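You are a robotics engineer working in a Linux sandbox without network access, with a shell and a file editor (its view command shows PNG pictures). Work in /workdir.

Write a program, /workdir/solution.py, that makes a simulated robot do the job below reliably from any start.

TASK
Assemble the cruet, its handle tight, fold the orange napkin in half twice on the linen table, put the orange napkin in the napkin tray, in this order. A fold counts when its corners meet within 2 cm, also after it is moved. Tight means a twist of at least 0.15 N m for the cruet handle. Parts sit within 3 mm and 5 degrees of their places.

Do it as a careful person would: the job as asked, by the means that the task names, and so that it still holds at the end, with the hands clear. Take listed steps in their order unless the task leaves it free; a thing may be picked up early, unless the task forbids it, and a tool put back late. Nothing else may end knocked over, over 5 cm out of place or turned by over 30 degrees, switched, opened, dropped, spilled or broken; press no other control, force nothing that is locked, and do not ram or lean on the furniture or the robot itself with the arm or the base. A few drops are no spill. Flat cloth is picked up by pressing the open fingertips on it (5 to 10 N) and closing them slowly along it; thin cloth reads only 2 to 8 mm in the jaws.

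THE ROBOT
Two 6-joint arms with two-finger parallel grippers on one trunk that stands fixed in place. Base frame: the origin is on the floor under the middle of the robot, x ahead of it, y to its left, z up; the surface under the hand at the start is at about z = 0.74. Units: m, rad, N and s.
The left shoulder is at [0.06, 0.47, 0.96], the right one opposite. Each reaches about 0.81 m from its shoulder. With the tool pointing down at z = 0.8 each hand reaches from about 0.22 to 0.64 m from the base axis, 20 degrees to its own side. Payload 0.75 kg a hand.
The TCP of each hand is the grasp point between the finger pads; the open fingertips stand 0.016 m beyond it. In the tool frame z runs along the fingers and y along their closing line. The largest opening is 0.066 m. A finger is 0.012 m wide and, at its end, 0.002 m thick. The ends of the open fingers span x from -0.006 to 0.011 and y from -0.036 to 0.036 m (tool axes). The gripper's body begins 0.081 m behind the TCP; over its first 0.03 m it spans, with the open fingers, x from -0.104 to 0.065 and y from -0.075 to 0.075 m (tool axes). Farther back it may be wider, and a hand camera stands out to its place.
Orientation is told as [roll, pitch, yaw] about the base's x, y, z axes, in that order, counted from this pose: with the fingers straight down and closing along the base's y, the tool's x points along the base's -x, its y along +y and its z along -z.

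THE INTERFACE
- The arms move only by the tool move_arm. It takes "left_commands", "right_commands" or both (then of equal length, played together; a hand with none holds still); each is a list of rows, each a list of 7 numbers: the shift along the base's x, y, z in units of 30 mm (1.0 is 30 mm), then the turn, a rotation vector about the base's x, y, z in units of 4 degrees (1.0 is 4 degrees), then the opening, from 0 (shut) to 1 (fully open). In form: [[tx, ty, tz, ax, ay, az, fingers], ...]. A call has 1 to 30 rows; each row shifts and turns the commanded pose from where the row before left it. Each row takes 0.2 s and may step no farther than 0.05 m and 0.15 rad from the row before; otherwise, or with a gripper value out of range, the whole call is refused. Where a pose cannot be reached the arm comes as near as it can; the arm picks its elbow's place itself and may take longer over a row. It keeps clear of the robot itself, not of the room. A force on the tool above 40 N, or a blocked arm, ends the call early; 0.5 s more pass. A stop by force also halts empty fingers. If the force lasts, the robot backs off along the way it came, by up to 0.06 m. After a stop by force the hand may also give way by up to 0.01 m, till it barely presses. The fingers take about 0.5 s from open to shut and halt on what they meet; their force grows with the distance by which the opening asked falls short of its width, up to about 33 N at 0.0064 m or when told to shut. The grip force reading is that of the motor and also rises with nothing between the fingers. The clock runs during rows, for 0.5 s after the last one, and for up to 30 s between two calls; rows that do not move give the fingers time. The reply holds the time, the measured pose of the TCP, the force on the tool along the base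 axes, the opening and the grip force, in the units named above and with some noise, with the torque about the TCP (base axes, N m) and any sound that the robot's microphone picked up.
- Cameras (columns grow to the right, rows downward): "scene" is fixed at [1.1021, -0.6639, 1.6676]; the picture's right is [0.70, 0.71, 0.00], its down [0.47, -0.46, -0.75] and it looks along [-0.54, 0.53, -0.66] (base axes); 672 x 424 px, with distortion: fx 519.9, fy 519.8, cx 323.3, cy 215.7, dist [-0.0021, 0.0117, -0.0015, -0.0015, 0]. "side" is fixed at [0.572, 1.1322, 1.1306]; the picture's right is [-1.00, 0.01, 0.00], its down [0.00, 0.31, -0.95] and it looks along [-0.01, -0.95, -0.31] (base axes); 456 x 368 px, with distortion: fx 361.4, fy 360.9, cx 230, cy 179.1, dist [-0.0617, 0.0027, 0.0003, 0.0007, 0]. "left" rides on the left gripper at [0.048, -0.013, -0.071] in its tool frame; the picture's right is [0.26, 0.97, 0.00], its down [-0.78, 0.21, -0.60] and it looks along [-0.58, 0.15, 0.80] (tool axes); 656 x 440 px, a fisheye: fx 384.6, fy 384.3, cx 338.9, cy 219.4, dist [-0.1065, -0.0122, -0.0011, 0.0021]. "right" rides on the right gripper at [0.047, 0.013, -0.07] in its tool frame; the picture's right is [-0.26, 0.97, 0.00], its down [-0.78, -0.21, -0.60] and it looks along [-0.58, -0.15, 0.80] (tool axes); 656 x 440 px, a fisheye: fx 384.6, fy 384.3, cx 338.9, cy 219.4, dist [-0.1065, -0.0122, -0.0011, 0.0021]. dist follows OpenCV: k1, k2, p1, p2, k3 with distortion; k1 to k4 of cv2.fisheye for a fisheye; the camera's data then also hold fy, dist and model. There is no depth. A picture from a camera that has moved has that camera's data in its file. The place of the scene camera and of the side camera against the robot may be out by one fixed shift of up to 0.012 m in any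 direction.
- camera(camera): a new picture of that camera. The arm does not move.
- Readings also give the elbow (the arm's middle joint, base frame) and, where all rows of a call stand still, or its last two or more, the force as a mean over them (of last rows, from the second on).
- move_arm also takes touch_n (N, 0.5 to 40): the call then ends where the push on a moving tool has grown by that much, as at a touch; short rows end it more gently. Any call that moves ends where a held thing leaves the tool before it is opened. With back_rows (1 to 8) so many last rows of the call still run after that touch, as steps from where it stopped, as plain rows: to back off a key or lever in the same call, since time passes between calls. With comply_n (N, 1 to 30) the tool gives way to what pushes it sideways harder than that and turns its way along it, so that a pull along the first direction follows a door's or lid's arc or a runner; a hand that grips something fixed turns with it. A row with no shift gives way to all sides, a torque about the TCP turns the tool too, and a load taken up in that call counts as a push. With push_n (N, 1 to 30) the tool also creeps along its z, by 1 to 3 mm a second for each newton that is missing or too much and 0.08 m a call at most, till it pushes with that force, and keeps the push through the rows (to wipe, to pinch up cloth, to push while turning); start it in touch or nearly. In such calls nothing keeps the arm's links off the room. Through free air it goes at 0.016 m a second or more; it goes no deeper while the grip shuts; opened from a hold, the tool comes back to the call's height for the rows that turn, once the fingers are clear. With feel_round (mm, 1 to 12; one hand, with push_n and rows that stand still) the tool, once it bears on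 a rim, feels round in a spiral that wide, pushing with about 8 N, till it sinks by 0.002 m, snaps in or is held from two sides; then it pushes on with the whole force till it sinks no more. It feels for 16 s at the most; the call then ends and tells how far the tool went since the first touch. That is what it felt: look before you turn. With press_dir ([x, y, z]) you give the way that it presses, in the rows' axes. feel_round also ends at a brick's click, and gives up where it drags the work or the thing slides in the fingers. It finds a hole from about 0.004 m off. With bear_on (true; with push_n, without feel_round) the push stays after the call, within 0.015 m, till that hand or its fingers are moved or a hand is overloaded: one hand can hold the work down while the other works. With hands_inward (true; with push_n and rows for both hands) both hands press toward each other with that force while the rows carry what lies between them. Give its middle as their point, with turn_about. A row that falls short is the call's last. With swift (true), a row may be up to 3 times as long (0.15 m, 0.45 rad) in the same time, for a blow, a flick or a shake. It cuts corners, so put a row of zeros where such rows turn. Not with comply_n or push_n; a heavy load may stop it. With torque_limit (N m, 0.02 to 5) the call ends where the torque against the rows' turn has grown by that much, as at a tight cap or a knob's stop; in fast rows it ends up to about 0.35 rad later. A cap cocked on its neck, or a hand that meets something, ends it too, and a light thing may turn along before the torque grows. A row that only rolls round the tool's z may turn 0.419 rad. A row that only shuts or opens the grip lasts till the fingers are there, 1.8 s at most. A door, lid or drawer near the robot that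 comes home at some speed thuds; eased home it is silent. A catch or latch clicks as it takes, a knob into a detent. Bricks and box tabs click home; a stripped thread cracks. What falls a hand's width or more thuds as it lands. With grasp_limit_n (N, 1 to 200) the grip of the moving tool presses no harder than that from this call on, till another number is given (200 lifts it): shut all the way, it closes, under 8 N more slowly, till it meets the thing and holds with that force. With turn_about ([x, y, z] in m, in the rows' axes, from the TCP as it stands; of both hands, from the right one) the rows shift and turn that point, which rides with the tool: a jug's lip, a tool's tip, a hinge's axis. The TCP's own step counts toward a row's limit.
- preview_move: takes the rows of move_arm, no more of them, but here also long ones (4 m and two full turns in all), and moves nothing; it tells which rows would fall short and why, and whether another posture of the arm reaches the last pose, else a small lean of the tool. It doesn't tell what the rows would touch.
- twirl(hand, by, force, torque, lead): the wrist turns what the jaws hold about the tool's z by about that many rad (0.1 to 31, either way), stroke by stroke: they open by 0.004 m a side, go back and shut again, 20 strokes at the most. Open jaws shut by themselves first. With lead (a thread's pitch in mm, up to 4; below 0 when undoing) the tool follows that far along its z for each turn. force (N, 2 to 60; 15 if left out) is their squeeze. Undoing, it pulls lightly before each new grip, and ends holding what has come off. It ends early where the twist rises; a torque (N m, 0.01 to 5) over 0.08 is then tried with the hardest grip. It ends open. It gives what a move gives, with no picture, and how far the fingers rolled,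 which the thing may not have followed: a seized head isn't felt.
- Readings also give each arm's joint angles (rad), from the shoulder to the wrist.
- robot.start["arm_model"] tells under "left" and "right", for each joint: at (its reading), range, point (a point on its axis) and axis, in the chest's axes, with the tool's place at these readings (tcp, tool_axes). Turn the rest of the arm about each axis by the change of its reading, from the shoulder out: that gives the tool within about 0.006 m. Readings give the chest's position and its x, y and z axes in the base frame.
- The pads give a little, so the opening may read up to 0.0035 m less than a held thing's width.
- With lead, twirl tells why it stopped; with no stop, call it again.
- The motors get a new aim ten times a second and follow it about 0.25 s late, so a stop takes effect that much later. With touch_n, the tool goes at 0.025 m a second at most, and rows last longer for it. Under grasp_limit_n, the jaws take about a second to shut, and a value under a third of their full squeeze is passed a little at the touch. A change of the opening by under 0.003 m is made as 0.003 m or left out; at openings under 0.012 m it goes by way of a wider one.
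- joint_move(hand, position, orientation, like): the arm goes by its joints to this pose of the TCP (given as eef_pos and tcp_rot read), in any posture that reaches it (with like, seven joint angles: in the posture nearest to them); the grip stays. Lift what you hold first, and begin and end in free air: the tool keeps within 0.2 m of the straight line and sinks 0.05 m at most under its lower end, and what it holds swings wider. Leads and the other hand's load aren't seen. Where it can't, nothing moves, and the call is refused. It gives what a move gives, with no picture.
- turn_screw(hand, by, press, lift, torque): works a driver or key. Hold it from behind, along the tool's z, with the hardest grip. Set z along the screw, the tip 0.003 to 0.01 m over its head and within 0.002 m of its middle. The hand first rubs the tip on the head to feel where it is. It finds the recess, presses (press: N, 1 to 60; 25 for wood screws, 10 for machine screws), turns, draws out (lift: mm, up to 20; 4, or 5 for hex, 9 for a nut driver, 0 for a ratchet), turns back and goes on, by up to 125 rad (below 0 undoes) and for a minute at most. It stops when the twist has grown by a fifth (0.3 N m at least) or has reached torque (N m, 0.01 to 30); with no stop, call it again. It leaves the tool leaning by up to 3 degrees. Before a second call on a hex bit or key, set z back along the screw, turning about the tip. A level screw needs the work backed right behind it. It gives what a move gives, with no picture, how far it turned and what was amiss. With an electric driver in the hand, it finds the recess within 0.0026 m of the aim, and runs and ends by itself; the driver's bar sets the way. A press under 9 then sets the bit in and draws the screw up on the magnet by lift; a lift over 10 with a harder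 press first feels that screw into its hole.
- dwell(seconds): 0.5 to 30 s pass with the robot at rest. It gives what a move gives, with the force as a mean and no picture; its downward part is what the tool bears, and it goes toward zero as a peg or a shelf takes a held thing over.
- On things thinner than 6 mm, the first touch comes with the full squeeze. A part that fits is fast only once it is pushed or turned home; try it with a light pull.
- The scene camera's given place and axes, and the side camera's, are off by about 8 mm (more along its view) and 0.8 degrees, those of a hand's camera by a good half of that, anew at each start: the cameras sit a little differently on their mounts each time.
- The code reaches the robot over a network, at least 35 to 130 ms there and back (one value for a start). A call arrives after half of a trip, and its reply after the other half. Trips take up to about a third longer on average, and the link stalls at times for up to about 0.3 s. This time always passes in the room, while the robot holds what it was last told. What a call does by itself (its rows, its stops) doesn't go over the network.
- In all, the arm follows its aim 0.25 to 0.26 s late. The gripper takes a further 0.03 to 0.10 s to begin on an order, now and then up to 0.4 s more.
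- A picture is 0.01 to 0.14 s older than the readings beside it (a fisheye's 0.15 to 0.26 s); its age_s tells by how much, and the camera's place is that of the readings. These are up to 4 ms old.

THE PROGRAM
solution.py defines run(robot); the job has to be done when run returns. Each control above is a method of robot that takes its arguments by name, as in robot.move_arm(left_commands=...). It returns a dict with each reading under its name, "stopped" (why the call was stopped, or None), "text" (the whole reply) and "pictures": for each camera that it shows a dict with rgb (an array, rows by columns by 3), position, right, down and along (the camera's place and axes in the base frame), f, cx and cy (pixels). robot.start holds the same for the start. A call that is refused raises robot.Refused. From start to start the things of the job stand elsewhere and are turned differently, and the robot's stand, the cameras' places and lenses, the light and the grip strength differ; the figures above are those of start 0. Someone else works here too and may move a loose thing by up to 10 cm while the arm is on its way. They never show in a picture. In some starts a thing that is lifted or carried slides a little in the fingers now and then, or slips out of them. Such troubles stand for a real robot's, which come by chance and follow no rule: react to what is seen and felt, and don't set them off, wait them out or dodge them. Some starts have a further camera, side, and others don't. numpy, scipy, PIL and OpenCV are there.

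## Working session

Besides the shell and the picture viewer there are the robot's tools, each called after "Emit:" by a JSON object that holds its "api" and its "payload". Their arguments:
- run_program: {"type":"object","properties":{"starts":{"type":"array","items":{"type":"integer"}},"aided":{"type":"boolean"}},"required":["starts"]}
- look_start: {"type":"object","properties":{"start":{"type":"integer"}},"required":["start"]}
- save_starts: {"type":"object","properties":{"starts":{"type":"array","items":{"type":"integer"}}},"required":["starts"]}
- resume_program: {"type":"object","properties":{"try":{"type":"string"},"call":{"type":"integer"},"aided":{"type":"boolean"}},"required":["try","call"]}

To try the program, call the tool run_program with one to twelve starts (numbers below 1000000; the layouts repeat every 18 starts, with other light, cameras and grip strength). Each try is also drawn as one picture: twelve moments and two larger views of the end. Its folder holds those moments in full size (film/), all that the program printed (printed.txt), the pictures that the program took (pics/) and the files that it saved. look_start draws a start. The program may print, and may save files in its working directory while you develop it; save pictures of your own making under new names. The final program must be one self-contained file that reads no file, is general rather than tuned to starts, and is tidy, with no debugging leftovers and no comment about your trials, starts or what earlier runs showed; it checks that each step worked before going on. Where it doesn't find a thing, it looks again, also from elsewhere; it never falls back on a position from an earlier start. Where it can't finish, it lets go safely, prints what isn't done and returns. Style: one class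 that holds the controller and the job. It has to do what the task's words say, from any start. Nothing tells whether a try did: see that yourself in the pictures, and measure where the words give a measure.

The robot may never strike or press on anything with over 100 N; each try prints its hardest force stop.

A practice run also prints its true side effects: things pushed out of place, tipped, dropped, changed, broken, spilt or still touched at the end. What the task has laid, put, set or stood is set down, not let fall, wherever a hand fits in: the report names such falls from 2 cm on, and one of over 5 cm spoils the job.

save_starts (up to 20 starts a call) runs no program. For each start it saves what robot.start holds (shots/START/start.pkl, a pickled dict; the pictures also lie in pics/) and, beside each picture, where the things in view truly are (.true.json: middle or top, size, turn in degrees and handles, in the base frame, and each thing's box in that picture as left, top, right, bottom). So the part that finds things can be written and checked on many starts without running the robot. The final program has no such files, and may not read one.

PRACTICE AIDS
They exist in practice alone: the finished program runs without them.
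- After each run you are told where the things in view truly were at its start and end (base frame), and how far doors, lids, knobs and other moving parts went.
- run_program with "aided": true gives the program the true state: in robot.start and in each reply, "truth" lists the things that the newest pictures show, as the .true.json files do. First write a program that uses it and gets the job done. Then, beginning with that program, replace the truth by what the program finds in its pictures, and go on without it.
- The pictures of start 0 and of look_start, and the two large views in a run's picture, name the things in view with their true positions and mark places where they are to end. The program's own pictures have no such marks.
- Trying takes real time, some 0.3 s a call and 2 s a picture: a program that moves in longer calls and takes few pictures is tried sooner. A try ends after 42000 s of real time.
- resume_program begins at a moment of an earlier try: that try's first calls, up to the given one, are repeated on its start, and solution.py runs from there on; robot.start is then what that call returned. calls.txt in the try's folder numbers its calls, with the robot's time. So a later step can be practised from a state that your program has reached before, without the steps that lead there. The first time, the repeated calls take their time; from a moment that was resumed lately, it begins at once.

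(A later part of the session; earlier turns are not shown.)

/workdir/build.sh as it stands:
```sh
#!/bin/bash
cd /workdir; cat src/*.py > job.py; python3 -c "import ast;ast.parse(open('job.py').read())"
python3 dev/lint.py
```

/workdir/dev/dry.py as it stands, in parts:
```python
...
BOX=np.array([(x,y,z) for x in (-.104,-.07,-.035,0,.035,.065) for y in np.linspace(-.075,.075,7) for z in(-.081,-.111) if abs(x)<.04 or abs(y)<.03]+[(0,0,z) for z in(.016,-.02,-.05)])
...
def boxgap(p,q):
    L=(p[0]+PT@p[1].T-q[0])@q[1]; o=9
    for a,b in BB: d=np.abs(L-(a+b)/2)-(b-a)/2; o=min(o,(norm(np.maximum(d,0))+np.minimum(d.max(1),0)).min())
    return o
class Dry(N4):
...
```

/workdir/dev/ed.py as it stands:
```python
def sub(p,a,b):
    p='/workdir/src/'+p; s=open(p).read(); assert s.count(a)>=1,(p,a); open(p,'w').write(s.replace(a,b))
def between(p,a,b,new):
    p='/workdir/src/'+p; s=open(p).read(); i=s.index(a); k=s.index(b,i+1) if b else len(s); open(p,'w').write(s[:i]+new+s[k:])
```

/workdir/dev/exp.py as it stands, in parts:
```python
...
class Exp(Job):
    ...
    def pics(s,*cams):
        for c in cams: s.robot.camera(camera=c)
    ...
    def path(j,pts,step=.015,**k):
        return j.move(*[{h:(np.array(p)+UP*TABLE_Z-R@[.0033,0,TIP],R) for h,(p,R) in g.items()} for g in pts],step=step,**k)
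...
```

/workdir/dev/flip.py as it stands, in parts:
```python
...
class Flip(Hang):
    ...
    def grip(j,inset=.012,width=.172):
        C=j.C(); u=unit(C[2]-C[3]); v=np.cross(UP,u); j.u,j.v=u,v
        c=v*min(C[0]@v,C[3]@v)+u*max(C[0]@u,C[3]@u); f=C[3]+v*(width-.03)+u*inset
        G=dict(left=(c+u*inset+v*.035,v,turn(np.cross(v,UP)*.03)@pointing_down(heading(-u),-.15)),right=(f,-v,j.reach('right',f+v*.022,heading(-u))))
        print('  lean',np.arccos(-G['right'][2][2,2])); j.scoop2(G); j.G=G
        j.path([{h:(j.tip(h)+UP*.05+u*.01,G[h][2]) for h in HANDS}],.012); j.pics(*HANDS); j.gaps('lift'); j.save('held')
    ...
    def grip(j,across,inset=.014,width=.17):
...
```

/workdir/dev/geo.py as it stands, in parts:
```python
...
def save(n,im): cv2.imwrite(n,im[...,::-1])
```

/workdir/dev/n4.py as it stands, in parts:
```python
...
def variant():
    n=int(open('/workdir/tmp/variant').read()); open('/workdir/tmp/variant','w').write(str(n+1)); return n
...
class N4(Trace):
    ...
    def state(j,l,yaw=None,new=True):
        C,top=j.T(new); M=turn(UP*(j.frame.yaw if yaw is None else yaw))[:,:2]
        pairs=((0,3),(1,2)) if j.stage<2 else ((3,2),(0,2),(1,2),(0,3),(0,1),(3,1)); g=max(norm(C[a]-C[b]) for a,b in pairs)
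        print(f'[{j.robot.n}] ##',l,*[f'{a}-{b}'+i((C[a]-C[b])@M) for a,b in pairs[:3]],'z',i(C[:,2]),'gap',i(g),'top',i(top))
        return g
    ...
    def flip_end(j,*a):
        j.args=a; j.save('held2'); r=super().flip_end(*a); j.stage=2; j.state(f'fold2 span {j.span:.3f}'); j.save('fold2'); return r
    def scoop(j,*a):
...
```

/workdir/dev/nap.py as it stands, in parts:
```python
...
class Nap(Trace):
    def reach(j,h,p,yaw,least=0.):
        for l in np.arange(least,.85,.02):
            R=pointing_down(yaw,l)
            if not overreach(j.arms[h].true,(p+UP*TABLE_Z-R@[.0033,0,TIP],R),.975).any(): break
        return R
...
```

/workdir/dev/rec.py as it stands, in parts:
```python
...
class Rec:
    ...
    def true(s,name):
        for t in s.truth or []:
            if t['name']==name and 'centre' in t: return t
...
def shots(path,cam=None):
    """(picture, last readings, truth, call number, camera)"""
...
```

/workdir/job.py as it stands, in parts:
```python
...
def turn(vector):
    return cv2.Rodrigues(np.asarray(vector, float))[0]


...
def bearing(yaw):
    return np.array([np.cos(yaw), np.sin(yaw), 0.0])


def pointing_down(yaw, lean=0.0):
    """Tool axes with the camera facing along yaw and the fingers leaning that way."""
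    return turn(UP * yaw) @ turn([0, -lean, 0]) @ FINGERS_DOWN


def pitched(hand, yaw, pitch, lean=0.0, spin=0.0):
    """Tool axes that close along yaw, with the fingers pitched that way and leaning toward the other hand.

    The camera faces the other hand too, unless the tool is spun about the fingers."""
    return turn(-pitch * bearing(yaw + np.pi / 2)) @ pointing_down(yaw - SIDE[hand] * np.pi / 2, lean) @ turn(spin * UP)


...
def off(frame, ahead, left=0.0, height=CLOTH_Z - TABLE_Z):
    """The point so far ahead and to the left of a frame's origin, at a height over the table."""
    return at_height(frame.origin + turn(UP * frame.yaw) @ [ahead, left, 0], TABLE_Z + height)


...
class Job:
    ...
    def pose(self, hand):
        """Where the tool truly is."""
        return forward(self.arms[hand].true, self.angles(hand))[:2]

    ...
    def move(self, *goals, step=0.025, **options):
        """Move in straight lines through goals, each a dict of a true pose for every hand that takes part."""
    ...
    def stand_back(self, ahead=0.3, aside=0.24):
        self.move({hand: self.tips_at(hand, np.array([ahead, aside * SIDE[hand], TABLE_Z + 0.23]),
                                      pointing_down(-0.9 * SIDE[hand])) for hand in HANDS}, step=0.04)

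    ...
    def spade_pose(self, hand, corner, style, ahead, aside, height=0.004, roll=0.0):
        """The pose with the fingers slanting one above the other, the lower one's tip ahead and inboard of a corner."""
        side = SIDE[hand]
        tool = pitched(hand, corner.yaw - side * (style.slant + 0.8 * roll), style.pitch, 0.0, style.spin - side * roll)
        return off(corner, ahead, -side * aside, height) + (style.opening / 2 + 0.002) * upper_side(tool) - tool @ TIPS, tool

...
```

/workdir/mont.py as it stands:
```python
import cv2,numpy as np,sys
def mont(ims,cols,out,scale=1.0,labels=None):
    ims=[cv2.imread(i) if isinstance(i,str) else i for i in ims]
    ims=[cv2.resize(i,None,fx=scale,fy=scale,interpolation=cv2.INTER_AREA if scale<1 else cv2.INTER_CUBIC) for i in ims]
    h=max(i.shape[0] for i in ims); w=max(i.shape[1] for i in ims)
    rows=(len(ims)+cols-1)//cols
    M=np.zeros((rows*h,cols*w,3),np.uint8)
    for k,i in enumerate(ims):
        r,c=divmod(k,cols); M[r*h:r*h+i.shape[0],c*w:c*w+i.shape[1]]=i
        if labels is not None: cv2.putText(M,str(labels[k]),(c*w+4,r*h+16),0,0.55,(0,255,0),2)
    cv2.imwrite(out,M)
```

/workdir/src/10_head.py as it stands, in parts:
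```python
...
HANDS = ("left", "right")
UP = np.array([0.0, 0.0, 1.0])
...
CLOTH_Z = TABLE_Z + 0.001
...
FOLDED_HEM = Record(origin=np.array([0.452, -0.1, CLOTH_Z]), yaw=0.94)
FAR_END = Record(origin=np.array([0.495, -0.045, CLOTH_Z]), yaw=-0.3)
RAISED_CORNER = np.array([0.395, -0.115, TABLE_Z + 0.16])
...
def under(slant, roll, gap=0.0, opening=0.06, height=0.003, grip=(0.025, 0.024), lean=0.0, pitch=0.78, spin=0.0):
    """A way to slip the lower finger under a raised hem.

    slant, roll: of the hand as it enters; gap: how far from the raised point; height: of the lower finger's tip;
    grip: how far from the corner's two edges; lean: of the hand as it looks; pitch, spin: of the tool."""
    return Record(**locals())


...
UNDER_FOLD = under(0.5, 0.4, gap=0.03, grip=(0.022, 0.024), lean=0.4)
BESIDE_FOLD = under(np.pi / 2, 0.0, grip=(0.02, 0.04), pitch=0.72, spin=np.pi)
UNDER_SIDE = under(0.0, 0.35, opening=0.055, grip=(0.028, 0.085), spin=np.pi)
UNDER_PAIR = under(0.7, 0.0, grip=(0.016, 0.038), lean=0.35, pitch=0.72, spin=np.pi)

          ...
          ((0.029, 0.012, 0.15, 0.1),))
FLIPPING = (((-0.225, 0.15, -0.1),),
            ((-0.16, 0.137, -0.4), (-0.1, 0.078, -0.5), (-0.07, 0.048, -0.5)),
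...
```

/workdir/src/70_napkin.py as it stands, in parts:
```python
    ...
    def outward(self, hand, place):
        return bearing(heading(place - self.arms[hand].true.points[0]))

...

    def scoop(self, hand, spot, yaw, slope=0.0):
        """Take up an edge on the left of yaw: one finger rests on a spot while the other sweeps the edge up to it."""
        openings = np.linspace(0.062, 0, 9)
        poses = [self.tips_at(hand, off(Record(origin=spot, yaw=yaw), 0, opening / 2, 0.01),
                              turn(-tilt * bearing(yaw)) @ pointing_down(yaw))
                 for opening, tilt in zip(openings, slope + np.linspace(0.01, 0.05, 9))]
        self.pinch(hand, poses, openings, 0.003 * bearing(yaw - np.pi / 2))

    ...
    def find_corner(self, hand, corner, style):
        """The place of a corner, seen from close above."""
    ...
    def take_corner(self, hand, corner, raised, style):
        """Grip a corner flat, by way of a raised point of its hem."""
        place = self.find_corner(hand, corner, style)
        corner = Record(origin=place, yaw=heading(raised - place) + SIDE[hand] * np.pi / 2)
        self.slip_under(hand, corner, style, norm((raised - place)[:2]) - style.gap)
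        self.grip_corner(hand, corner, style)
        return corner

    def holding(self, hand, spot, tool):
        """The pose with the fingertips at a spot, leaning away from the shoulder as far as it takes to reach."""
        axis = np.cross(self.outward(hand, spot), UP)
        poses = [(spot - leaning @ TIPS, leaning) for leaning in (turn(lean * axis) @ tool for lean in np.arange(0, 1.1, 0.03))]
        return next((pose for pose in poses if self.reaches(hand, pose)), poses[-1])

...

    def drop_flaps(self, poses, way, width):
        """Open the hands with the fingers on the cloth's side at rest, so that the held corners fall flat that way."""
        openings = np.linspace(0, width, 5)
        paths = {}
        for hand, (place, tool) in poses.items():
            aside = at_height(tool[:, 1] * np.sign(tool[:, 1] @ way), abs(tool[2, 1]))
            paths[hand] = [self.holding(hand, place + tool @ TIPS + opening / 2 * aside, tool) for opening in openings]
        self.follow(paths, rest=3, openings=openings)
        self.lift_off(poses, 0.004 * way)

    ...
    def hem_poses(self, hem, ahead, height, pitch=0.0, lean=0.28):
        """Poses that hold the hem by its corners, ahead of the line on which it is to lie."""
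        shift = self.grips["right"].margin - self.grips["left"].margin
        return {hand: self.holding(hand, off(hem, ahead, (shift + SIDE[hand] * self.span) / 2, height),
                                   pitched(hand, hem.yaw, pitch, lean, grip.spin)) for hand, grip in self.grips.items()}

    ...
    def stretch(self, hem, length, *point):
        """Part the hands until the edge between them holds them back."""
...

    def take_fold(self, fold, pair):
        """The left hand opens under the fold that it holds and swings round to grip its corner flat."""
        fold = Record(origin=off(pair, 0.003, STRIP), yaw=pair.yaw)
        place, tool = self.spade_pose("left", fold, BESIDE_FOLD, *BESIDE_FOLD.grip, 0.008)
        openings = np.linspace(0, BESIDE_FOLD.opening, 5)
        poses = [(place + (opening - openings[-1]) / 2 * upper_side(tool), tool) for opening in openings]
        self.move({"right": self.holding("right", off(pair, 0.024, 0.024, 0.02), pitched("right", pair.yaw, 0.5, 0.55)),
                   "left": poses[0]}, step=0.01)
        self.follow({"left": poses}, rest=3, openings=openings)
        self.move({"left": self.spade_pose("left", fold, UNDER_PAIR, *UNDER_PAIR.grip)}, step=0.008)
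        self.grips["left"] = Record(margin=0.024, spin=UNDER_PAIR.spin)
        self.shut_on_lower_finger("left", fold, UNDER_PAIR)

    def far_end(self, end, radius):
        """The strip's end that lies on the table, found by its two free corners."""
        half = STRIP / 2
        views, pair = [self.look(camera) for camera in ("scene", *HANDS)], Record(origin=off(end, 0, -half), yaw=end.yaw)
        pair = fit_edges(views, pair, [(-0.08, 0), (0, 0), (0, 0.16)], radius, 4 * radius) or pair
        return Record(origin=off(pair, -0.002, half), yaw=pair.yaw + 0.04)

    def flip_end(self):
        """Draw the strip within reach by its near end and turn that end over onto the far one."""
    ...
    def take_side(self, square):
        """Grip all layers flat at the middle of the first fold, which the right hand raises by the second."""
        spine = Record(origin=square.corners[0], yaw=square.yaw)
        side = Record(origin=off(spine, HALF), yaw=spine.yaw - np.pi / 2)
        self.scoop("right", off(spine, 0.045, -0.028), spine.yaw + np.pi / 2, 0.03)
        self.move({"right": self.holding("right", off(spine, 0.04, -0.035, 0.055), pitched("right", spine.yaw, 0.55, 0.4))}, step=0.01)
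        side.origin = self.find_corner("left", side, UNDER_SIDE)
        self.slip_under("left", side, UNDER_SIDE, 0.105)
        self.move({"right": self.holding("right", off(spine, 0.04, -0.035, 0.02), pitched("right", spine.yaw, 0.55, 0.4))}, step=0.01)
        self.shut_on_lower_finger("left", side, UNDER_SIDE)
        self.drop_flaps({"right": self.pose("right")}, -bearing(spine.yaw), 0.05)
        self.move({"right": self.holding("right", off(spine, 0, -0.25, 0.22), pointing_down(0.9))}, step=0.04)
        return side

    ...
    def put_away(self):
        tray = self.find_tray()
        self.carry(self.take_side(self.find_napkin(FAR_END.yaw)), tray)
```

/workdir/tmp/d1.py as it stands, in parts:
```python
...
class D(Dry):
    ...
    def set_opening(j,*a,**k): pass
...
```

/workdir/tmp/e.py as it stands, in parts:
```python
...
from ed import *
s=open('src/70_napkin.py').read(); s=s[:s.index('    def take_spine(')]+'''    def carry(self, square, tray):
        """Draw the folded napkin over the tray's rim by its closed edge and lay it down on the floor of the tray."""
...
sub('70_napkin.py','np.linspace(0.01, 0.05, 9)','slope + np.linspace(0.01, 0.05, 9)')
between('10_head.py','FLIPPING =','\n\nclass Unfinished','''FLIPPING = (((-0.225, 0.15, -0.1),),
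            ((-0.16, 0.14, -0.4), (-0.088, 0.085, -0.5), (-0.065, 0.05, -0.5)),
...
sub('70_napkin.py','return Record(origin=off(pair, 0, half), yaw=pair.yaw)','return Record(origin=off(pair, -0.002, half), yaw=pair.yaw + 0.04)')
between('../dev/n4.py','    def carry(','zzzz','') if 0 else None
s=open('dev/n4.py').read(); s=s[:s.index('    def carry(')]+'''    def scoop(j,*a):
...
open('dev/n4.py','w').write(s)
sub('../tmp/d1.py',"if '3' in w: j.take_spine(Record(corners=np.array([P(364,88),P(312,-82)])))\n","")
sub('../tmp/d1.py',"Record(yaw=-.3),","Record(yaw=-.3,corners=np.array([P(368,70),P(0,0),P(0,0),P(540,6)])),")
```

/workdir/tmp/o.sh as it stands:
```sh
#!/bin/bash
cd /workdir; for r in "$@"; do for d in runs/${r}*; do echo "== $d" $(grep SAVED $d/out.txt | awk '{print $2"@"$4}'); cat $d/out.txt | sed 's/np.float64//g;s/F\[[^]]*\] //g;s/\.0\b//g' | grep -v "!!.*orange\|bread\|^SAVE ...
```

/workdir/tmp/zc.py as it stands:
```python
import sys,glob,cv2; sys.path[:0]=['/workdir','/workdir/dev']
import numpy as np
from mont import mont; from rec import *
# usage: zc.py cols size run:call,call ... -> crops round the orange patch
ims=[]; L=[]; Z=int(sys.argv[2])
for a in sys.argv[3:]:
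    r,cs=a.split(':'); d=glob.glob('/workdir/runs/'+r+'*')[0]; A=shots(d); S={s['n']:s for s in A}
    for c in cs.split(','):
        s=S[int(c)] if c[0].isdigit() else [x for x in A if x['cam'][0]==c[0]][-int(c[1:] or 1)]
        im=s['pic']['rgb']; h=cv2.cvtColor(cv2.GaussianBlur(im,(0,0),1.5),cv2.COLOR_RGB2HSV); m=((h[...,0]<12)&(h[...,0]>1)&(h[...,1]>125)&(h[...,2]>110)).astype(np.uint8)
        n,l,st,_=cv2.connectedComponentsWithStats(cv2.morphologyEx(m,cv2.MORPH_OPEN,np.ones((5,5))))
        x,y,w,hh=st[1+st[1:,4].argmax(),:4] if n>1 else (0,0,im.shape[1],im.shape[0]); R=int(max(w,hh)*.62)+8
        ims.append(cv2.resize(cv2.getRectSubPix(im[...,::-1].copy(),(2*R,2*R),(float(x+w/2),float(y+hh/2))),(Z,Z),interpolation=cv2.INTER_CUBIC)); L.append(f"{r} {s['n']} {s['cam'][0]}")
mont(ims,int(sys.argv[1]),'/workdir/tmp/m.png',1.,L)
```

View /workdir/tmp/m.png

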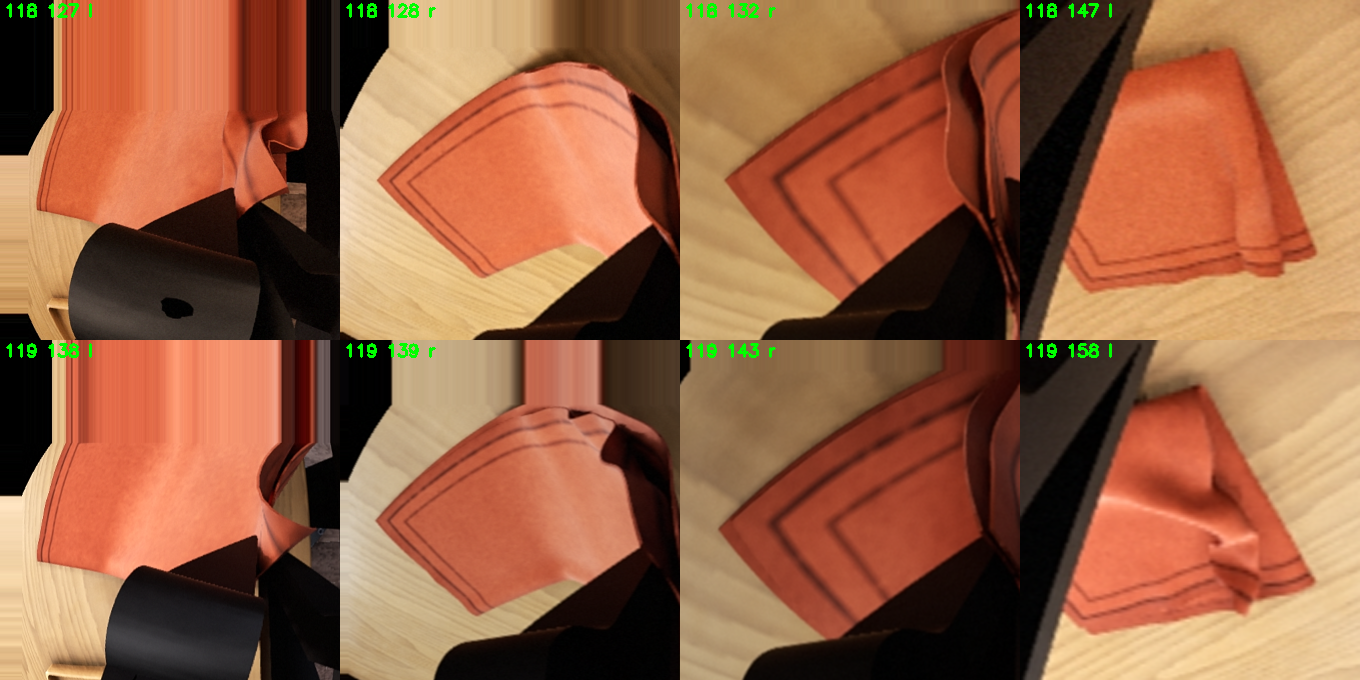

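```bash
cd /workdir
python3 - <<'E'
import sys,glob; sys.path[:0]=['/workdir','/workdir/dev']
from rec import *
for r in ('108','109','110','111_start0','111_start9','102_start2'):
    try: print(r,' '.join(f"{s['n']}{s['cam'][0]}" for s in shots(glob.glob('/workdir/runs/'+r+'*')[0]) if s['n']>92 and s['cam']!='scene'))
    except Exception as e: print(r,e)
E
tmp/o.sh 109 110 | grep "==\|##\|margin\|found"; ls tmp/70*
```

```text
108 98l 99r 101l 109r 113r 115r 123l 128l 130l 141l 142r 145l 146r 154l 155r
109 93l 94r 96l 105r 109r 117l 122l 124l 133l 134r 137l 138r 146l 147r
110 98l 99r 101l 110r 114r 116r 124l 129l 131l 138l 139r 142l 143r 151l 152r
111_start0 96l 97r 99l 109r 113r 122l 126l 128l 130l 132l
111_start9 96l 97r 100l 101r 109l 110r 112l 122r 126r 135l 139l 141l 143l 145l
102_start2 98l 99r 101l 110r 113r 115r 120l 121r 124l 125r 137l 138r
== runs/109_start1 pair@114 held2@126 fold2@143
[94] found [[412,144],[314,0],[596,-200],[712,-76]] size [382,191] yaw -0.63 fill 0.88 err [4,6]
[109] margin 29 moved 0 tip [22,22,3] 0[15,-5,27] 3[18,-7,22]
[124] margin 21 moved 0 tip [23,-25,3]
[143] ## fold2 span 0.116 3-2[-4,-3] 0-2[7,2] 1-2[-7,-4] z [3,1,1,3] gap 15 top 24
[147] found [[368,70],[316,-100],[490,-148],[540,6]] size [200,188] yaw -0.32 fill 0.93 err [6]
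== runs/110_start2 pair@121 held2@133 fold2@148
[99] found [[384,122],[300,-20],[596,-200],[694,-56]] size [368,181] yaw -0.54 fill 0.96 err [7,5]
[116] margin 23 moved 8 tip [23,24,5] 0[18,-7,26] 3[17,-8,24]
[131] margin 23 moved 0 tip [38,-10,18]
[148] ## fold2 span 0.086 3-2[-3,14] 0-2[2,14] 1-2[-7,3] z [4,2,1,8] gap 16 top 35
[152] found [[470,74],[368,-78],[520,-156],[608,-10]] size [187,187] yaw -0.51 fill 0.89 err [5]
tmp/70_old.py
tmp/70_scoopflip.py
tmp/70_v105.py
tmp/70_v115.py
tmp/70_v117.py
```

```bash
cd /workdir && python3 tmp/zc.py 5 290 109:96,105,117,122,146 110:101,110,124,129,151 111_start0:99,109,113,122,126 111_start9:112,122,126,135,139
```

```text
(no output)
```

View /workdir/tmp/m.png

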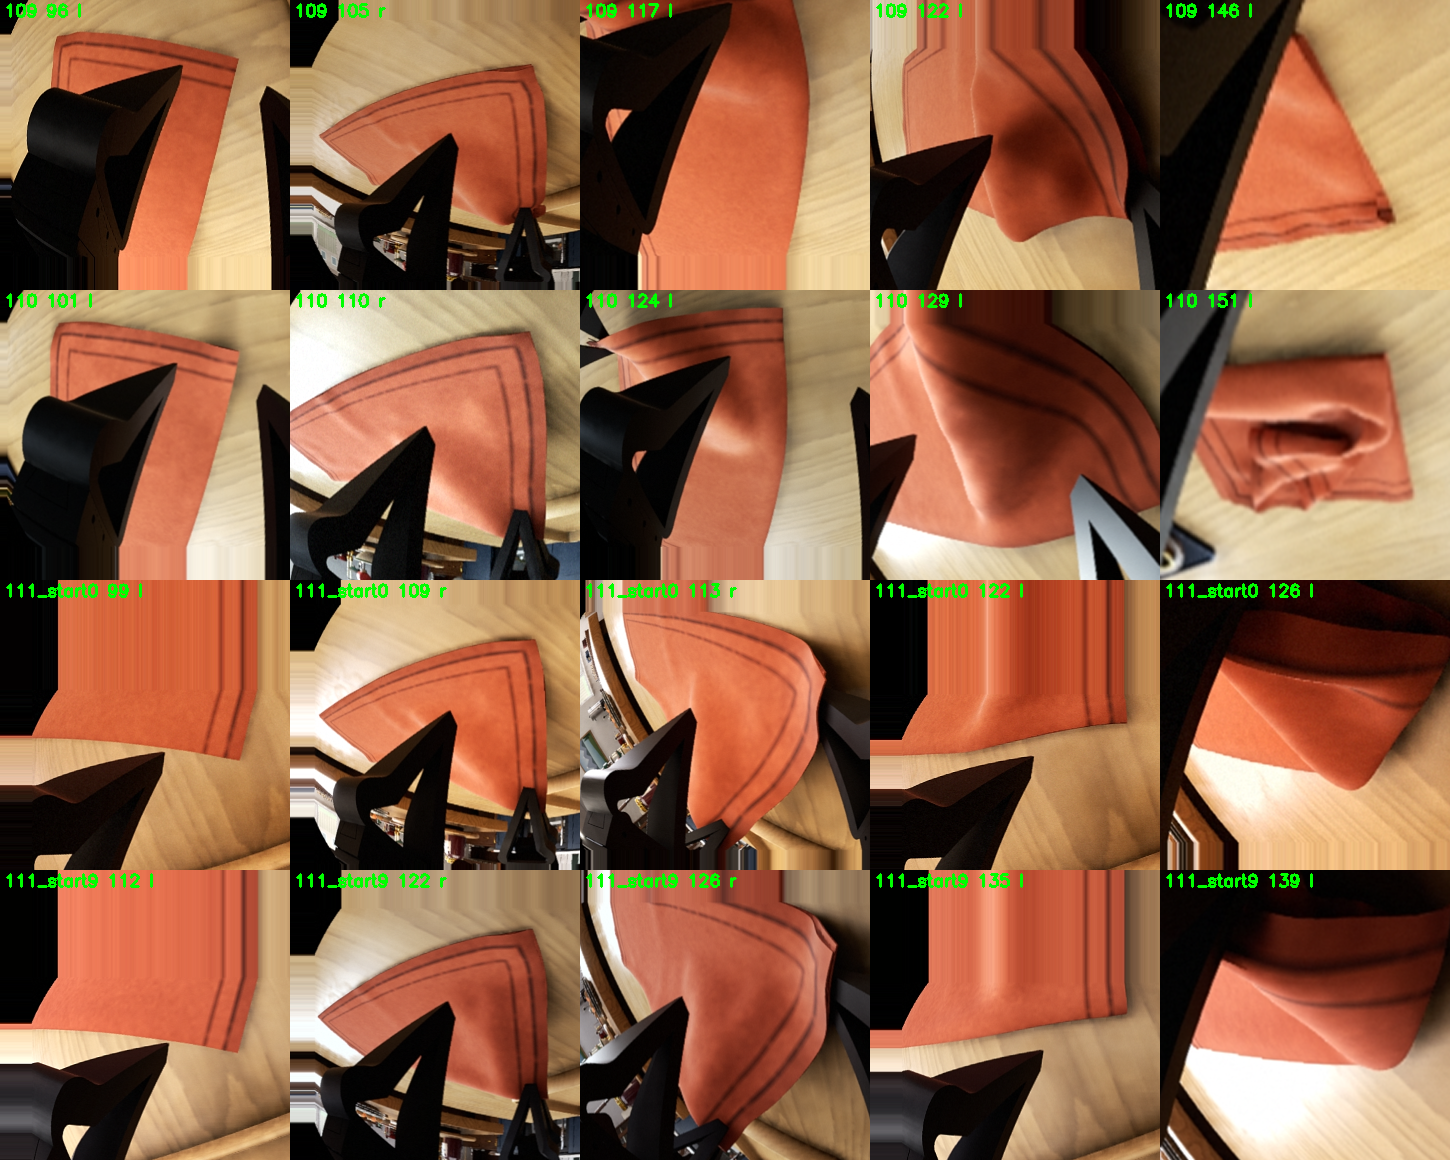

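```bash
cd /workdir
cat > tmp/d2.py <<'E'
import sys; sys.path[:0]=['/workdir/dev']
from dry import *
j=Dry(); j.quiet=True
P=lambda x,y:np.array([x,y,741])/1e3
def rep(h):
    A=j.arms[h]; q=j.q[h]; p=j.pose(h); B=p[0]+BOX@p[1].T; m=np.minimum(q-A.ranges[:,0],A.ranges[:,1]-q)
    return f'q5 {q[4]:.2f} lim {m.min():.2f}j{m.argmin()} z{(B[:-3,2].min()-.74)*1e3:3.0f} x{min(B[:,0].min(),(p[0]-.185*p[1][:,2])[0])*1e3:3.0f}'
pair=Record(yaw=-.66,origin=P(305,-22)); fold=Record(yaw=-.66,origin=off(pair,0,STRIP))
for tilt,sl,pt in ((0,.5,.78),(.4,.5,.78),(.7,.5,.5),(.5,.8,.6)):
    j.q={h:j.arms[h].read.rest.copy() for h in HANDS}; j.stand_back()
    R=turn(tilt*bearing(pair.yaw))@pitched('right',pair.yaw+sl,pt); j.move({'right':(off(pair,.024,.024,.04)-R@TIPS,R)}); print('right',tilt,sl,pt,rep('right'))
    for spin in (0,np.pi):
        for slant,roll in ((.6,0),(.6,.3),(.85,0)):
            j.q['left']=j.arms['left'].read.rest.copy(); st=under(slant,roll,spin=spin,pitch=.72); o=[]
            j.move({'left':(np.array([.35,.15,.9]),pointing_down(-.9))}); j.move({'left':(np.array([.35,.15,.9]),pointing_down(.3 if spin else -2.3))})
            for e in (.07,.055,.04):
                g=[]
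                for a in (.018,-.022): j.move({'left':j.spade_pose('left',fold,st,a,STRIP-.024-e,.003,roll)}); g.append(boxgap(*map(j.pose,HANDS)))
                o.append(round(min(g)*1e3))
            print('   spin',round(spin),slant,roll,o,rep('left'))
E
python3 tmp/d2.py; tmp/o.sh 111_start0 111_start9 | sed -n '/## fold1/,/^==/p'
```

```text
right 0 0.5 0.78 q5 1.05 lim 0.39j1 z 56 x193
   spin 0 0.6 0 [-16, -17, -17] q5 0.22 lim -0.75j5 z 48 x201
   spin 0 0.6 0.3 [-17, -17, -17] q5 0.40 lim -0.22j5 z 43 x223
   spin 0 0.85 0 [-17, -14, -16] q5 0.40 lim -0.54j5 z 48 x215
   spin 3 0.6 0 [-16, -17, -16] q5 0.23 lim 0.61j1 z 48 x244
   spin 3 0.6 0.3 [-3, -12, -17] q5 0.41 lim 0.57j1 z 41 x266
   spin 3 0.85 0 [-9, -16, -16] q5 0.41 lim 0.59j1 z 48 x261
right 0.4 0.5 0.78 q5 0.96 lim 0.42j1 z 21 x169
   spin 0 0.6 0 [-13, -17, -17] q5 0.22 lim -0.75j5 z 48 x201
   spin 0 0.6 0.3 [-12, -14, -14] q5 0.40 lim -0.22j5 z 43 x223
   spin 0 0.85 0 [-2, -12, -17] q5 0.40 lim -0.54j5 z 48 x215
   spin 3 0.6 0 [8, -4, -13] q5 0.23 lim 0.61j1 z 48 x244
   spin 3 0.6 0.3 [28, 15, 2] q5 0.41 lim 0.57j1 z 41 x266
   spin 3 0.85 0 [20, 7, -4] q5 0.41 lim 0.59j1 z 48 x261
right 0.7 0.5 0.5 q5 0.76 lim 0.51j1 z 25 x181
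   spin 0 0.6 0 [7, -5, -9] q5 0.22 lim -0.75j5 z 48 x201
   spin 0 0.6 0.3 [13, 0, -1] q5 0.40 lim -0.22j5 z 43 x223
   spin 0 0.85 0 [26, 13, 1] q5 0.40 lim -0.54j5 z 48 x215
   spin 3 0.6 0 [39, 25, 11] q5 0.23 lim 0.61j1 z 48 x244
   spin 3 0.6 0.3 [56, 43, 28] q5 0.41 lim 0.57j1 z 41 x266
   spin 3 0.85 0 [50, 37, 24] q5 0.41 lim 0.59j1 z 48 x261
right 0.5 0.8 0.6 q5 0.73 lim 0.52j1 z 22 x183
   spin 0 0.6 0 [5, -6, -13] q5 0.22 lim -0.75j5 z 48 x201
   spin 0 0.6 0.3 [17, 3, -8] q5 0.40 lim -0.22j5 z 43 x223
   spin 0 0.85 0 [29, 16, 3] q5 0.40 lim -0.54j5 z 48 x215
   spin 3 0.6 0 [42, 29, 15] q5 0.23 lim 0.61j1 z 48 x244
   spin 3 0.6 0.3 [58, 45, 31] q5 0.41 lim 0.57j1 z 41 x266
   spin 3 0.85 0 [51, 38, 25] q5 0.41 lim 0.59j1 z 48 x261
[93] ## fold1 0-3[-4,-4] 1-2[3,0] z [3,2,1,1] gap 6 top 9
[97] found [[418,134],[326,-8],[610,-208],[718,-80]] size [375,184] yaw -0.61 fill 0.93 err [1,3]
[99] fit 1.10 moved [2,2] 50 true
[105] hold w[24,397] l 
[109] fit 1.07 moved [-11,-6] -50 true 0[6,3] 3[5,3]
[113] margin 28 moved 0 tip [24,24,4] 0[16,-5,26] 3[18,-6,24]
[114] hold w[24,18] r 0[19,-1,-33] 3[20,1,-31]
[116] drop w[24,18] l  at[24,109,63]
[122] fit 0.92 moved [-6,-30] 325 true
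[132] margin 24 moved 42 tip [25,-15,3]
[133] hold w[0,18] l 
the napkin is not in the fingers
== runs/111_start9 survey@35 take@52 two@83 hang@93 fold1@106 pair@131
[106] ## fold1 0-3[-5,-5] 1-2[1,1] z [1,2,1,1] gap 7 top 6
[110] found [[398,146],[304,4],[590,-200],[692,-60]] size [369,182] yaw -0.63 fill 0.97 err [4,6]
[112] fit 1.03 moved [0,5] 0 true
[118] hold w[88,398] l 
[122] fit 1.10 moved [-9,-8] -25 true 0[2,-1] 3[1,-1]
[126] margin 29 moved 0 tip [22,22,7] 0[13,-6,25] 3[14,-8,23]
[127] hold w[88,20] r 0[17,4,-34] 3[19,5,-32]
[129] drop w[88,20] l  at[21,114,60]
[135] fit 0.92 moved [-4,-33] 350 true
[145] margin 0 moved 41 tip [24,-20,2]
[146] hold w[0,20] l 
the napkin is not in the fingers
```

```bash
cd /workdir && python3 - <<'E'
import sys; sys.path[:0]=['dev']
from ed import *
between('70_napkin.py','    def take_fold','    def far_end','''    def propping(self, corner, style):
        """The pose in which the right hand holds its corner a little above the table and leaves room for the left."""
        tool = turn(0.7 * bearing(corner.yaw)) @ pitched("right", corner.yaw + style.slant, 0.4)
        return self.holding("right", off(corner, *style.grip, 0.035), tool)

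    def take_fold(self, fold, pair):
        """The left hand lets the fold go and grips its corner flat, by way of the hem that the right holds up."""
        poses = {"left": self.holding("left", off(fold, 0.015, -0.055, 0.04), self.pose("left")[1])}
        self.move({"right": self.propping(pair, UNDER_FOLD), **poses}, step=0.01)
        self.drop_flaps(poses, bearing(fold.yaw + np.pi / 2), 0.05)
        fold = Record(origin=off(fold, -0.005, -0.02), yaw=fold.yaw)
        self.take_corner("left", fold, off(pair, 0.006, 0.024), UNDER_PAIR)

''')
sub('70_napkin.py','''        side.origin = self.find_corner("left", side, UNDER_SIDE)
''','''        self.move({"left": self.spade_pose("left", side, UNDER_SIDE, -0.08, 0.06, 0.12)}, step=0.035)
''')
between('10_head.py','BESIDE_FOLD','UNDER_SIDE','')
between('10_head.py','UNDER_PAIR =','\n# Paths','UNDER_PAIR = under(0.6, 0.3, gap=0.045, grip=(0.022, 0.024), lean=0.35, pitch=0.72, spin=np.pi)\n')
sub('../dev/n4.py',"j.state(f'fold2 span {j.span:.3f}'); j.save('fold2')","j.state(f'fold2 span {j.span:.3f}'); j.save('fold2'); j.top_view()")
sub('../dev/n4.py',"    def scoop(","""    def top_view(j):
        c=j.robot.true('orange napkin')['centre']; j.set_opening(HANDS,.066,1)
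        j.move({'left':j.holding('left',np.array([c[0]-.06,c[1]+.07,.92]),pointing_down(-.9)),'right':j.holding('right',np.array([.3,-.24,.97]),pointing_down(.9))},step=.04); j.pics('left'); print('TOP',j.robot.n)
    def scoop(""")
E
./build.sh; TAG="fold drop look slip flip" python3 tmp/d1.py 2; echo 0 > tmp/variant; cat > solution.py <<'E'
import sys; sys.path[:0]=['/workdir/dev']
from n4 import *
class X(N4):
    def slip_under(j,h,c,s,e):
        m=j.move
        def mv(*g,**k): m(*g,**k); j.pics(*HANDS); print('pic',j.robot.n)
        j.move=mv; super().slip_under(h,c,s,e); del j.move
def run(robot):
    v=variant(); j=X(robot,['112_start0/pair','113_start9/pair'][v])
    try: j.take_fold(*j.args); j.flip_end(); j.put_away()
    except Unfinished as e: print(e)
E
```

```text
look    l q5  0.84 lim  0.66(j1) over   0 x 233 z 110 tray  56 cruet 377 gap 283 [0.5 0.8 1.2] 
look    r q5  0.59 lim  0.65(j1) over   0 x 187 z 121 tray 207 cruet 185 gap  42 [-0.4  0.6  0.5] 
slip    r q5  0.63 lim  0.26(j1) over   0 x 190 z  35 tray  95 cruet 223 gap  26 [-1.   0.8  0.5] 
slip    r q5  0.77 lim  0.27(j1) over   0 x 221 z  35 tray  95 cruet 248 gap  17 [-0.9  1.   0.4] 
fold    r q5  0.60 lim  0.32(j1) over   0 x 200 z  24 tray 111 cruet 210 gap  70 [-1.8  0.6  1.6] 
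fold    l q5  1.05 lim  0.46(j1) over   0 x 357 z  83 tray  53 cruet 292 gap  70 [ 0.6  1.1 -0.3] 
drop    l q5  1.05 lim  0.46(j1) over   0 x 359 z  83 tray  53 cruet 303 gap  86 [ 0.6  1.1 -0.4] 
drop    l q5  1.11 lim  0.50(j1) over   0 x 373 z 102 tray  72 cruet 327 gap 111 [ 0.6  1.3 -0.3] 
look    l q5  0.82 lim  0.63(j1) over   0 x 331 z 110 tray  67 cruet 355 gap 114 [0.5 0.8 1.2] 
slip    l q5  0.28 lim  0.64(j1) over   0 x 255 z  41 tray  33 cruet 322 gap  19 [ 2.   0.3 -0.4] 
slip    l q5  0.16 lim  0.57(j1) over   0 x 264 z  41 tray  24 cruet 294 gap  25 [ 2.2  0.2 -0.8] 
flip    r q5  0.34 lim  0.56(j1) over   0 x 198 z  45 tray 196 cruet 184 gap  38 [-0.2  0.4 -0.1] 
flip    l q5  0.14 lim  0.64(j1) over   0 x 260 z  42 tray  14 cruet 327 gap  38 [0.5 0.6 1.7] 
flip    r q5  0.44 lim  0.83(j1) over   0 x 202 z 147 tray 256 cruet 182 gap  44 [-0.2  0.4 -0.1] 
flip    l q5  0.58 lim  0.78(j1) over   0 x 262 z 129 tray  99 cruet 331 gap  44 [0.5 0.6 1.7] 
flip    r q5  0.43 lim  0.84(j1) over   0 x 201 z 147 tray 260 cruet 180 gap  50 [-0.2  0.4 -0.1] 
flip    l q5  0.58 lim  0.79(j1) over   0 x 263 z 129 tray  99 cruet 334 gap  50 [0.5 0.6 1.7] 
flip    r q5  0.43 lim  0.85(j1) over   0 x 200 z 147 tray 263 cruet 179 gap  57 [-0.2  0.4 -0.1] 
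flip    l q5  0.58 lim  0.79(j1) over   0 x 264 z 129 tray  99 cruet 337 gap  57 [0.5 0.6 1.7] 
flip    r q5  0.42 lim  0.86(j1) over   0 x 199 z 147 tray 266 cruet 177 gap  64 [-0.2  0.4 -0.1] 
flip    l q5  0.58 lim  0.80(j1) over   0 x 265 z 129 tray  99 cruet 340 gap  64 [0.5 0.6 1.7] 
flip    r q5  0.41 lim  0.87(j1) over   0 x 198 z 147 tray 270 cruet 175 gap  70 [-0.2  0.4 -0.1] 
flip    l q5  0.58 lim  0.80(j1) over   0 x 266 z 129 tray  99 cruet 343 gap  70 [0.5 0.6 1.6] 
flip    r q5  0.41 lim  0.88(j1) over   0 x 197 z 147 tray 273 cruet 173 gap  77 [-0.2  0.4 -0.1] 
flip    l q5  0.58 lim  0.80(j1) over   0 x 267 z 129 tray  99 cruet 346 gap  77 [0.5 0.6 1.6] 
flip    r q5  0.40 lim  0.88(j1) over   0 x 196 z 147 tray 276 cruet 172 gap  84 [-0.2  0.4 -0.1] 
flip    l q5  0.58 lim  0.81(j1) over   0 x 268 z 129 tray  99 cruet 349 gap  84 [0.5 0.6 1.6] 
flip    r q5  0.40 lim  0.89(j1) over   0 x 195 z 147 tray 280 cruet 170 gap  91 [-0.2  0.4 -0.1] 
flip    l q5  0.58 lim  0.81(j1) over   0 x 269 z 129 tray  99 cruet 352 gap  91 [0.5 0.6 1.6] 
flip    r q5  0.43 lim  0.92(j1) over   0 x 170 z 157 tray 280 cruet 176 gap  91 [ 0.3  0.7 -0.4] 
flip    l q5  0.64 lim  0.83(j1) over   0 x 246 z 139 tray 109 cruet 355 gap  91 [0.5 1.  1.8] 
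flip    r q5  0.69 lim  0.48(j1) over   0 x 184 z  78 tray 293 cruet  35 gap  93 [ 0.7  1.1 -1.1] 
flip    l q5  1.07 lim  0.06(j1) over   0 x 258 z  71 tray  47 cruet 279 gap  93 [0.6 1.6 1.9] 
flip    r q5  1.10 lim  0.25(j1) over   0 x 368 z  31 tray 293 cruet   7 gap 100 [ 0.7  1.2 -1.1] 
flip    l q5  1.25 lim  0.04(j1) over   0 x 426 z  13 tray  12 cruet 280 gap 100 [0.7 1.3 1.6] 
drop    r q5  1.22 lim  0.23(j1) over   0 x 411 z  31 tray 293 cruet   6 gap 116 [ 0.7  1.3 -1.1] 
drop    l q5  1.18 lim  0.04(j1) over   0 x 440 z  11 tray   7 cruet 286 gap 116 [0.8 1.2 1.5] 
drop    r q5  1.30 lim  0.23(j1) over   0 x 431 z  47 tray 303 cruet   6 gap 122 [ 0.7  1.4 -1. ] 
drop    l q5  1.20 lim  0.03(j1) over   0 x 454 z  16 tray  12 cruet 286 gap 122 [0.7 1.3 1.6] 
```

```bash
cd /workdir && python3 - <<'E'
import sys; sys.path[:0]=['dev']
from ed import *
sub('10_head.py','under(0.6, 0.3, gap=0.045, grip=(0.022, 0.024), lean=0.35, pitch=0.72','under(0.72, 0.3, gap=0.045, grip=(0.022, 0.024), lean=0.35, pitch=0.68')
sub('10_head.py','np.array([0.495, -0.045, CLOTH_Z]), yaw=-0.3','np.array([0.48, -0.05, CLOTH_Z]), yaw=-0.25')
sub('10_head.py','((-0.225, 0.15, -0.1),)','((-0.215, 0.16, -0.15),)')
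sub('70_napkin.py','''    def holding(self, hand, spot, tool):
        """The pose with the fingertips at a spot, leaning away from the shoulder as far as it takes to reach."""
        axis = np.cross(self.outward(hand, spot), UP)
''','''    def holding(self, hand, spot, tool, way=None):
        """The pose with the fingertips at a spot, leaning that way, or from the shoulder, as far as it takes to reach."""
        axis = np.cross(self.outward(hand, spot) if way is None else way, UP)
''')
sub('70_napkin.py','pitched(hand, hem.yaw, pitch, lean, grip.spin)) for hand, grip in self.grips.items()}','pitched(hand, hem.yaw, pitch, lean, grip.spin), bearing(hem.yaw) if pitch < 0 else None)\n                for hand, grip in self.grips.items()}')
sub('../tmp/d1.py','    def drop_flaps','    def stretch(j,hem,L,*p): j.span=L-.048; j.move(j.hem_poses(hem,*p))\n    def drop_flaps')
E
./build.sh; TAG="drop slip flip" python3 tmp/d1.py 2 | tail -14
```

```text
slip    l q5  0.33 lim  0.62(j1) over   0 x 262 z  45 tray  35 cruet 320 gap  19 [ 1.5  0.3 -0.1] 
slip    l q5  0.21 lim  0.55(j1) over   0 x 269 z  45 tray  27 cruet 292 gap  26 [ 1.6  0.2 -0.3] 
flip    r q5  0.30 lim  0.56(j1) over   0 x 189 z  43 tray 198 cruet 178 gap  48 [-0.2  0.4 -0.1] 
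flip    l q5  0.20 lim  0.63(j1) over   0 x 240 z  44 tray  15 cruet 325 gap  48 [0.4 0.5 1.8] 
flip    r q5  0.43 lim  0.91(j1) over   0 x 179 z 159 tray 275 cruet 183 gap  48 [ 0.4  0.7 -0.5] 
flip    l q5  0.60 lim  0.82(j1) over   0 x 232 z 140 tray 111 cruet 332 gap  48 [0.5 1.  2. ] 
flip    r q5  0.77 lim  0.46(j1) over   0 x 192 z  78 tray 284 cruet  52 gap  48 [ 0.7  1.1 -1.1] 
flip    l q5  1.10 lim  0.08(j1) over   0 x 244 z  79 tray  72 cruet 246 gap  48 [0.6 1.5 2.1] 
flip    r q5  1.13 lim  0.23(j1) over   0 x 364 z  31 tray 275 cruet  25 gap  47 [ 0.7  1.3 -1.1] 
flip    l q5  1.26 lim  0.05(j1) over   0 x 399 z  45 tray  55 cruet 238 gap  47 [0.5 1.3 2. ] 
drop    r q5  1.25 lim  0.20(j1) over   0 x 407 z  31 tray 275 cruet  24 gap  48 [ 0.7  1.3 -1. ] 
drop    l q5  1.20 lim  0.03(j1) over   0 x 411 z  44 tray  54 cruet 238 gap  48 [0.5 1.2 1.9] 
drop    r q5  1.34 lim  0.20(j1) over   0 x 427 z  47 tray 283 cruet  24 gap  55 [ 0.7  1.4 -0.9] 
drop    l q5  1.23 lim  0.04(j1) over   0 x 425 z  49 tray  56 cruet 244 gap  55 [0.5 1.3 2. ] 
```

Emit:
{"api": "resume_program", "payload": {"try": "112_start0", "call": 114, "aided": true}}

```text
start 0: the program ran to its end; ended at 279 s after 73 calls; force stops 0; side effects: none; picture: runs/120_start0/film.png
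truly, at the start (base frame, m): salt pot middle [0.355, -0.272, 0.775], turned -90.0 degrees; pepper pot middle [0.355, -0.342, 0.775], turned -90.0 degrees; oregano pot middle [0.433, -0.45, 0.775], turned -90.0 degrees; mustard pot middle [0.352, -0.418, 0.775], turned -90.0 degrees; cruet column middle [0.5, -0.45, 0.771], turned -90.0 degrees; cruet handle middle [0.55, -0.42, 0.764], turned -90.0 degrees; orange napkin middle [0.452, 0.001, 0.741], its own corners [[0.273, 0.178, 0.741], [0.278, -0.178, 0.741], [0.629, -0.172, 0.741], [0.625, 0.174, 0.741]], 98% lying open; linen table top [0.545, -0.02, 0.74], turned -90.0 degrees; napkin tray top [0.445, 0.32, 0.745], turned -90.0 degrees; cruet tray middle [0.445, -0.36, 0.746], turned -90.0 degrees; cruet stand middle [0.489, -0.324, 0.783], turned -90.0 degrees; napkin tray middle [0.445, 0.32, 0.755], turned -90.0 degrees
truly, at the end (base frame, m): salt pot middle [0.355, -0.272, 0.775], turned -90.0 degrees; pepper pot middle [0.355, -0.342, 0.775], turned -90.0 degrees; oregano pot middle [0.433, -0.45, 0.775], turned -90.0 degrees; mustard pot middle [0.352, -0.418, 0.775], turned -90.0 degrees; cruet column middle [0.5, -0.45, 0.771], turned -90.0 degrees; cruet handle middle [0.55, -0.42, 0.764], turned -90.0 degrees; orange napkin middle [0.441, 0.328, 0.749], its own corners [[0.528, 0.253, 0.749], [0.525, 0.246, 0.747], [0.528, 0.242, 0.746], [0.525, 0.251, 0.749]], 25% lying open; linen table top [0.545, -0.02, 0.74], turned -90.0 degrees; napkin tray top [0.445, 0.32, 0.745], turned -90.0 degrees; napkin tray middle [0.445, 0.32, 0.755], turned -90.0 degrees; cruet stand middle [0.489, -0.324, 0.783], turned -90.0 degrees; cruet tray middle [0.445, -0.36, 0.746], turned -90.0 degrees
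```

Emit:
{"api": "resume_program", "payload": {"try": "113_start9", "call": 125, "aided": true}}

```text
start 9: the program ran to its end; ended at 285 s after 82 calls; force stops 0; side effects: none; picture: runs/121_start9/film.png
truly, at the start (base frame, m): salt pot middle [0.355, -0.272, 0.775], turned -90.0 degrees; pepper pot middle [0.355, -0.342, 0.775], turned -90.0 degrees; oregano pot middle [0.433, -0.45, 0.775], turned -90.0 degrees; mustard pot middle [0.352, -0.418, 0.775], turned -90.0 degrees; cruet column middle [0.5, -0.45, 0.771], turned -90.0 degrees; cruet handle middle [0.55, -0.42, 0.764], turned -90.0 degrees; orange napkin middle [0.502, -0.036, 0.741], its own corners [[0.314, 0.132, 0.741], [0.338, -0.223, 0.741], [0.688, -0.2, 0.741], [0.666, 0.146, 0.741]], 97% lying open; linen table top [0.545, -0.02, 0.74], turned -90.0 degrees; napkin tray top [0.445, 0.32, 0.745], turned -90.0 degrees; cruet tray middle [0.445, -0.36, 0.746], turned -90.0 degrees; cruet stand middle [0.489, -0.324, 0.783], turned -90.0 degrees; napkin tray middle [0.445, 0.32, 0.755], turned -90.0 degrees
truly, at the end (base frame, m): salt pot middle [0.355, -0.272, 0.775], turned -90.0 degrees; pepper pot middle [0.355, -0.342, 0.775], turned -90.0 degrees; oregano pot middle [0.433, -0.45, 0.775], turned -90.0 degrees; mustard pot middle [0.352, -0.418, 0.775], turned -90.0 degrees; cruet column middle [0.5, -0.45, 0.771], turned -90.0 degrees; cruet handle middle [0.55, -0.42, 0.764], turned -90.0 degrees; orange napkin middle [0.446, 0.324, 0.748], its own corners [[0.524, 0.24, 0.748], [0.532, 0.234, 0.747], [0.533, 0.233, 0.746], [0.517, 0.239, 0.749]], 26% lying open; linen table top [0.545, -0.02, 0.74], turned -90.0 degrees; napkin tray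 top [0.445, 0.32, 0.745], turned -90.0 degrees; napkin tray middle [0.445, 0.32, 0.755], turned -90.0 degrees; cruet stand middle [0.489, -0.324, 0.783], turned -90.0 degrees; cruet tray middle [0.445, -0.36, 0.746], turned -90.0 degrees
```

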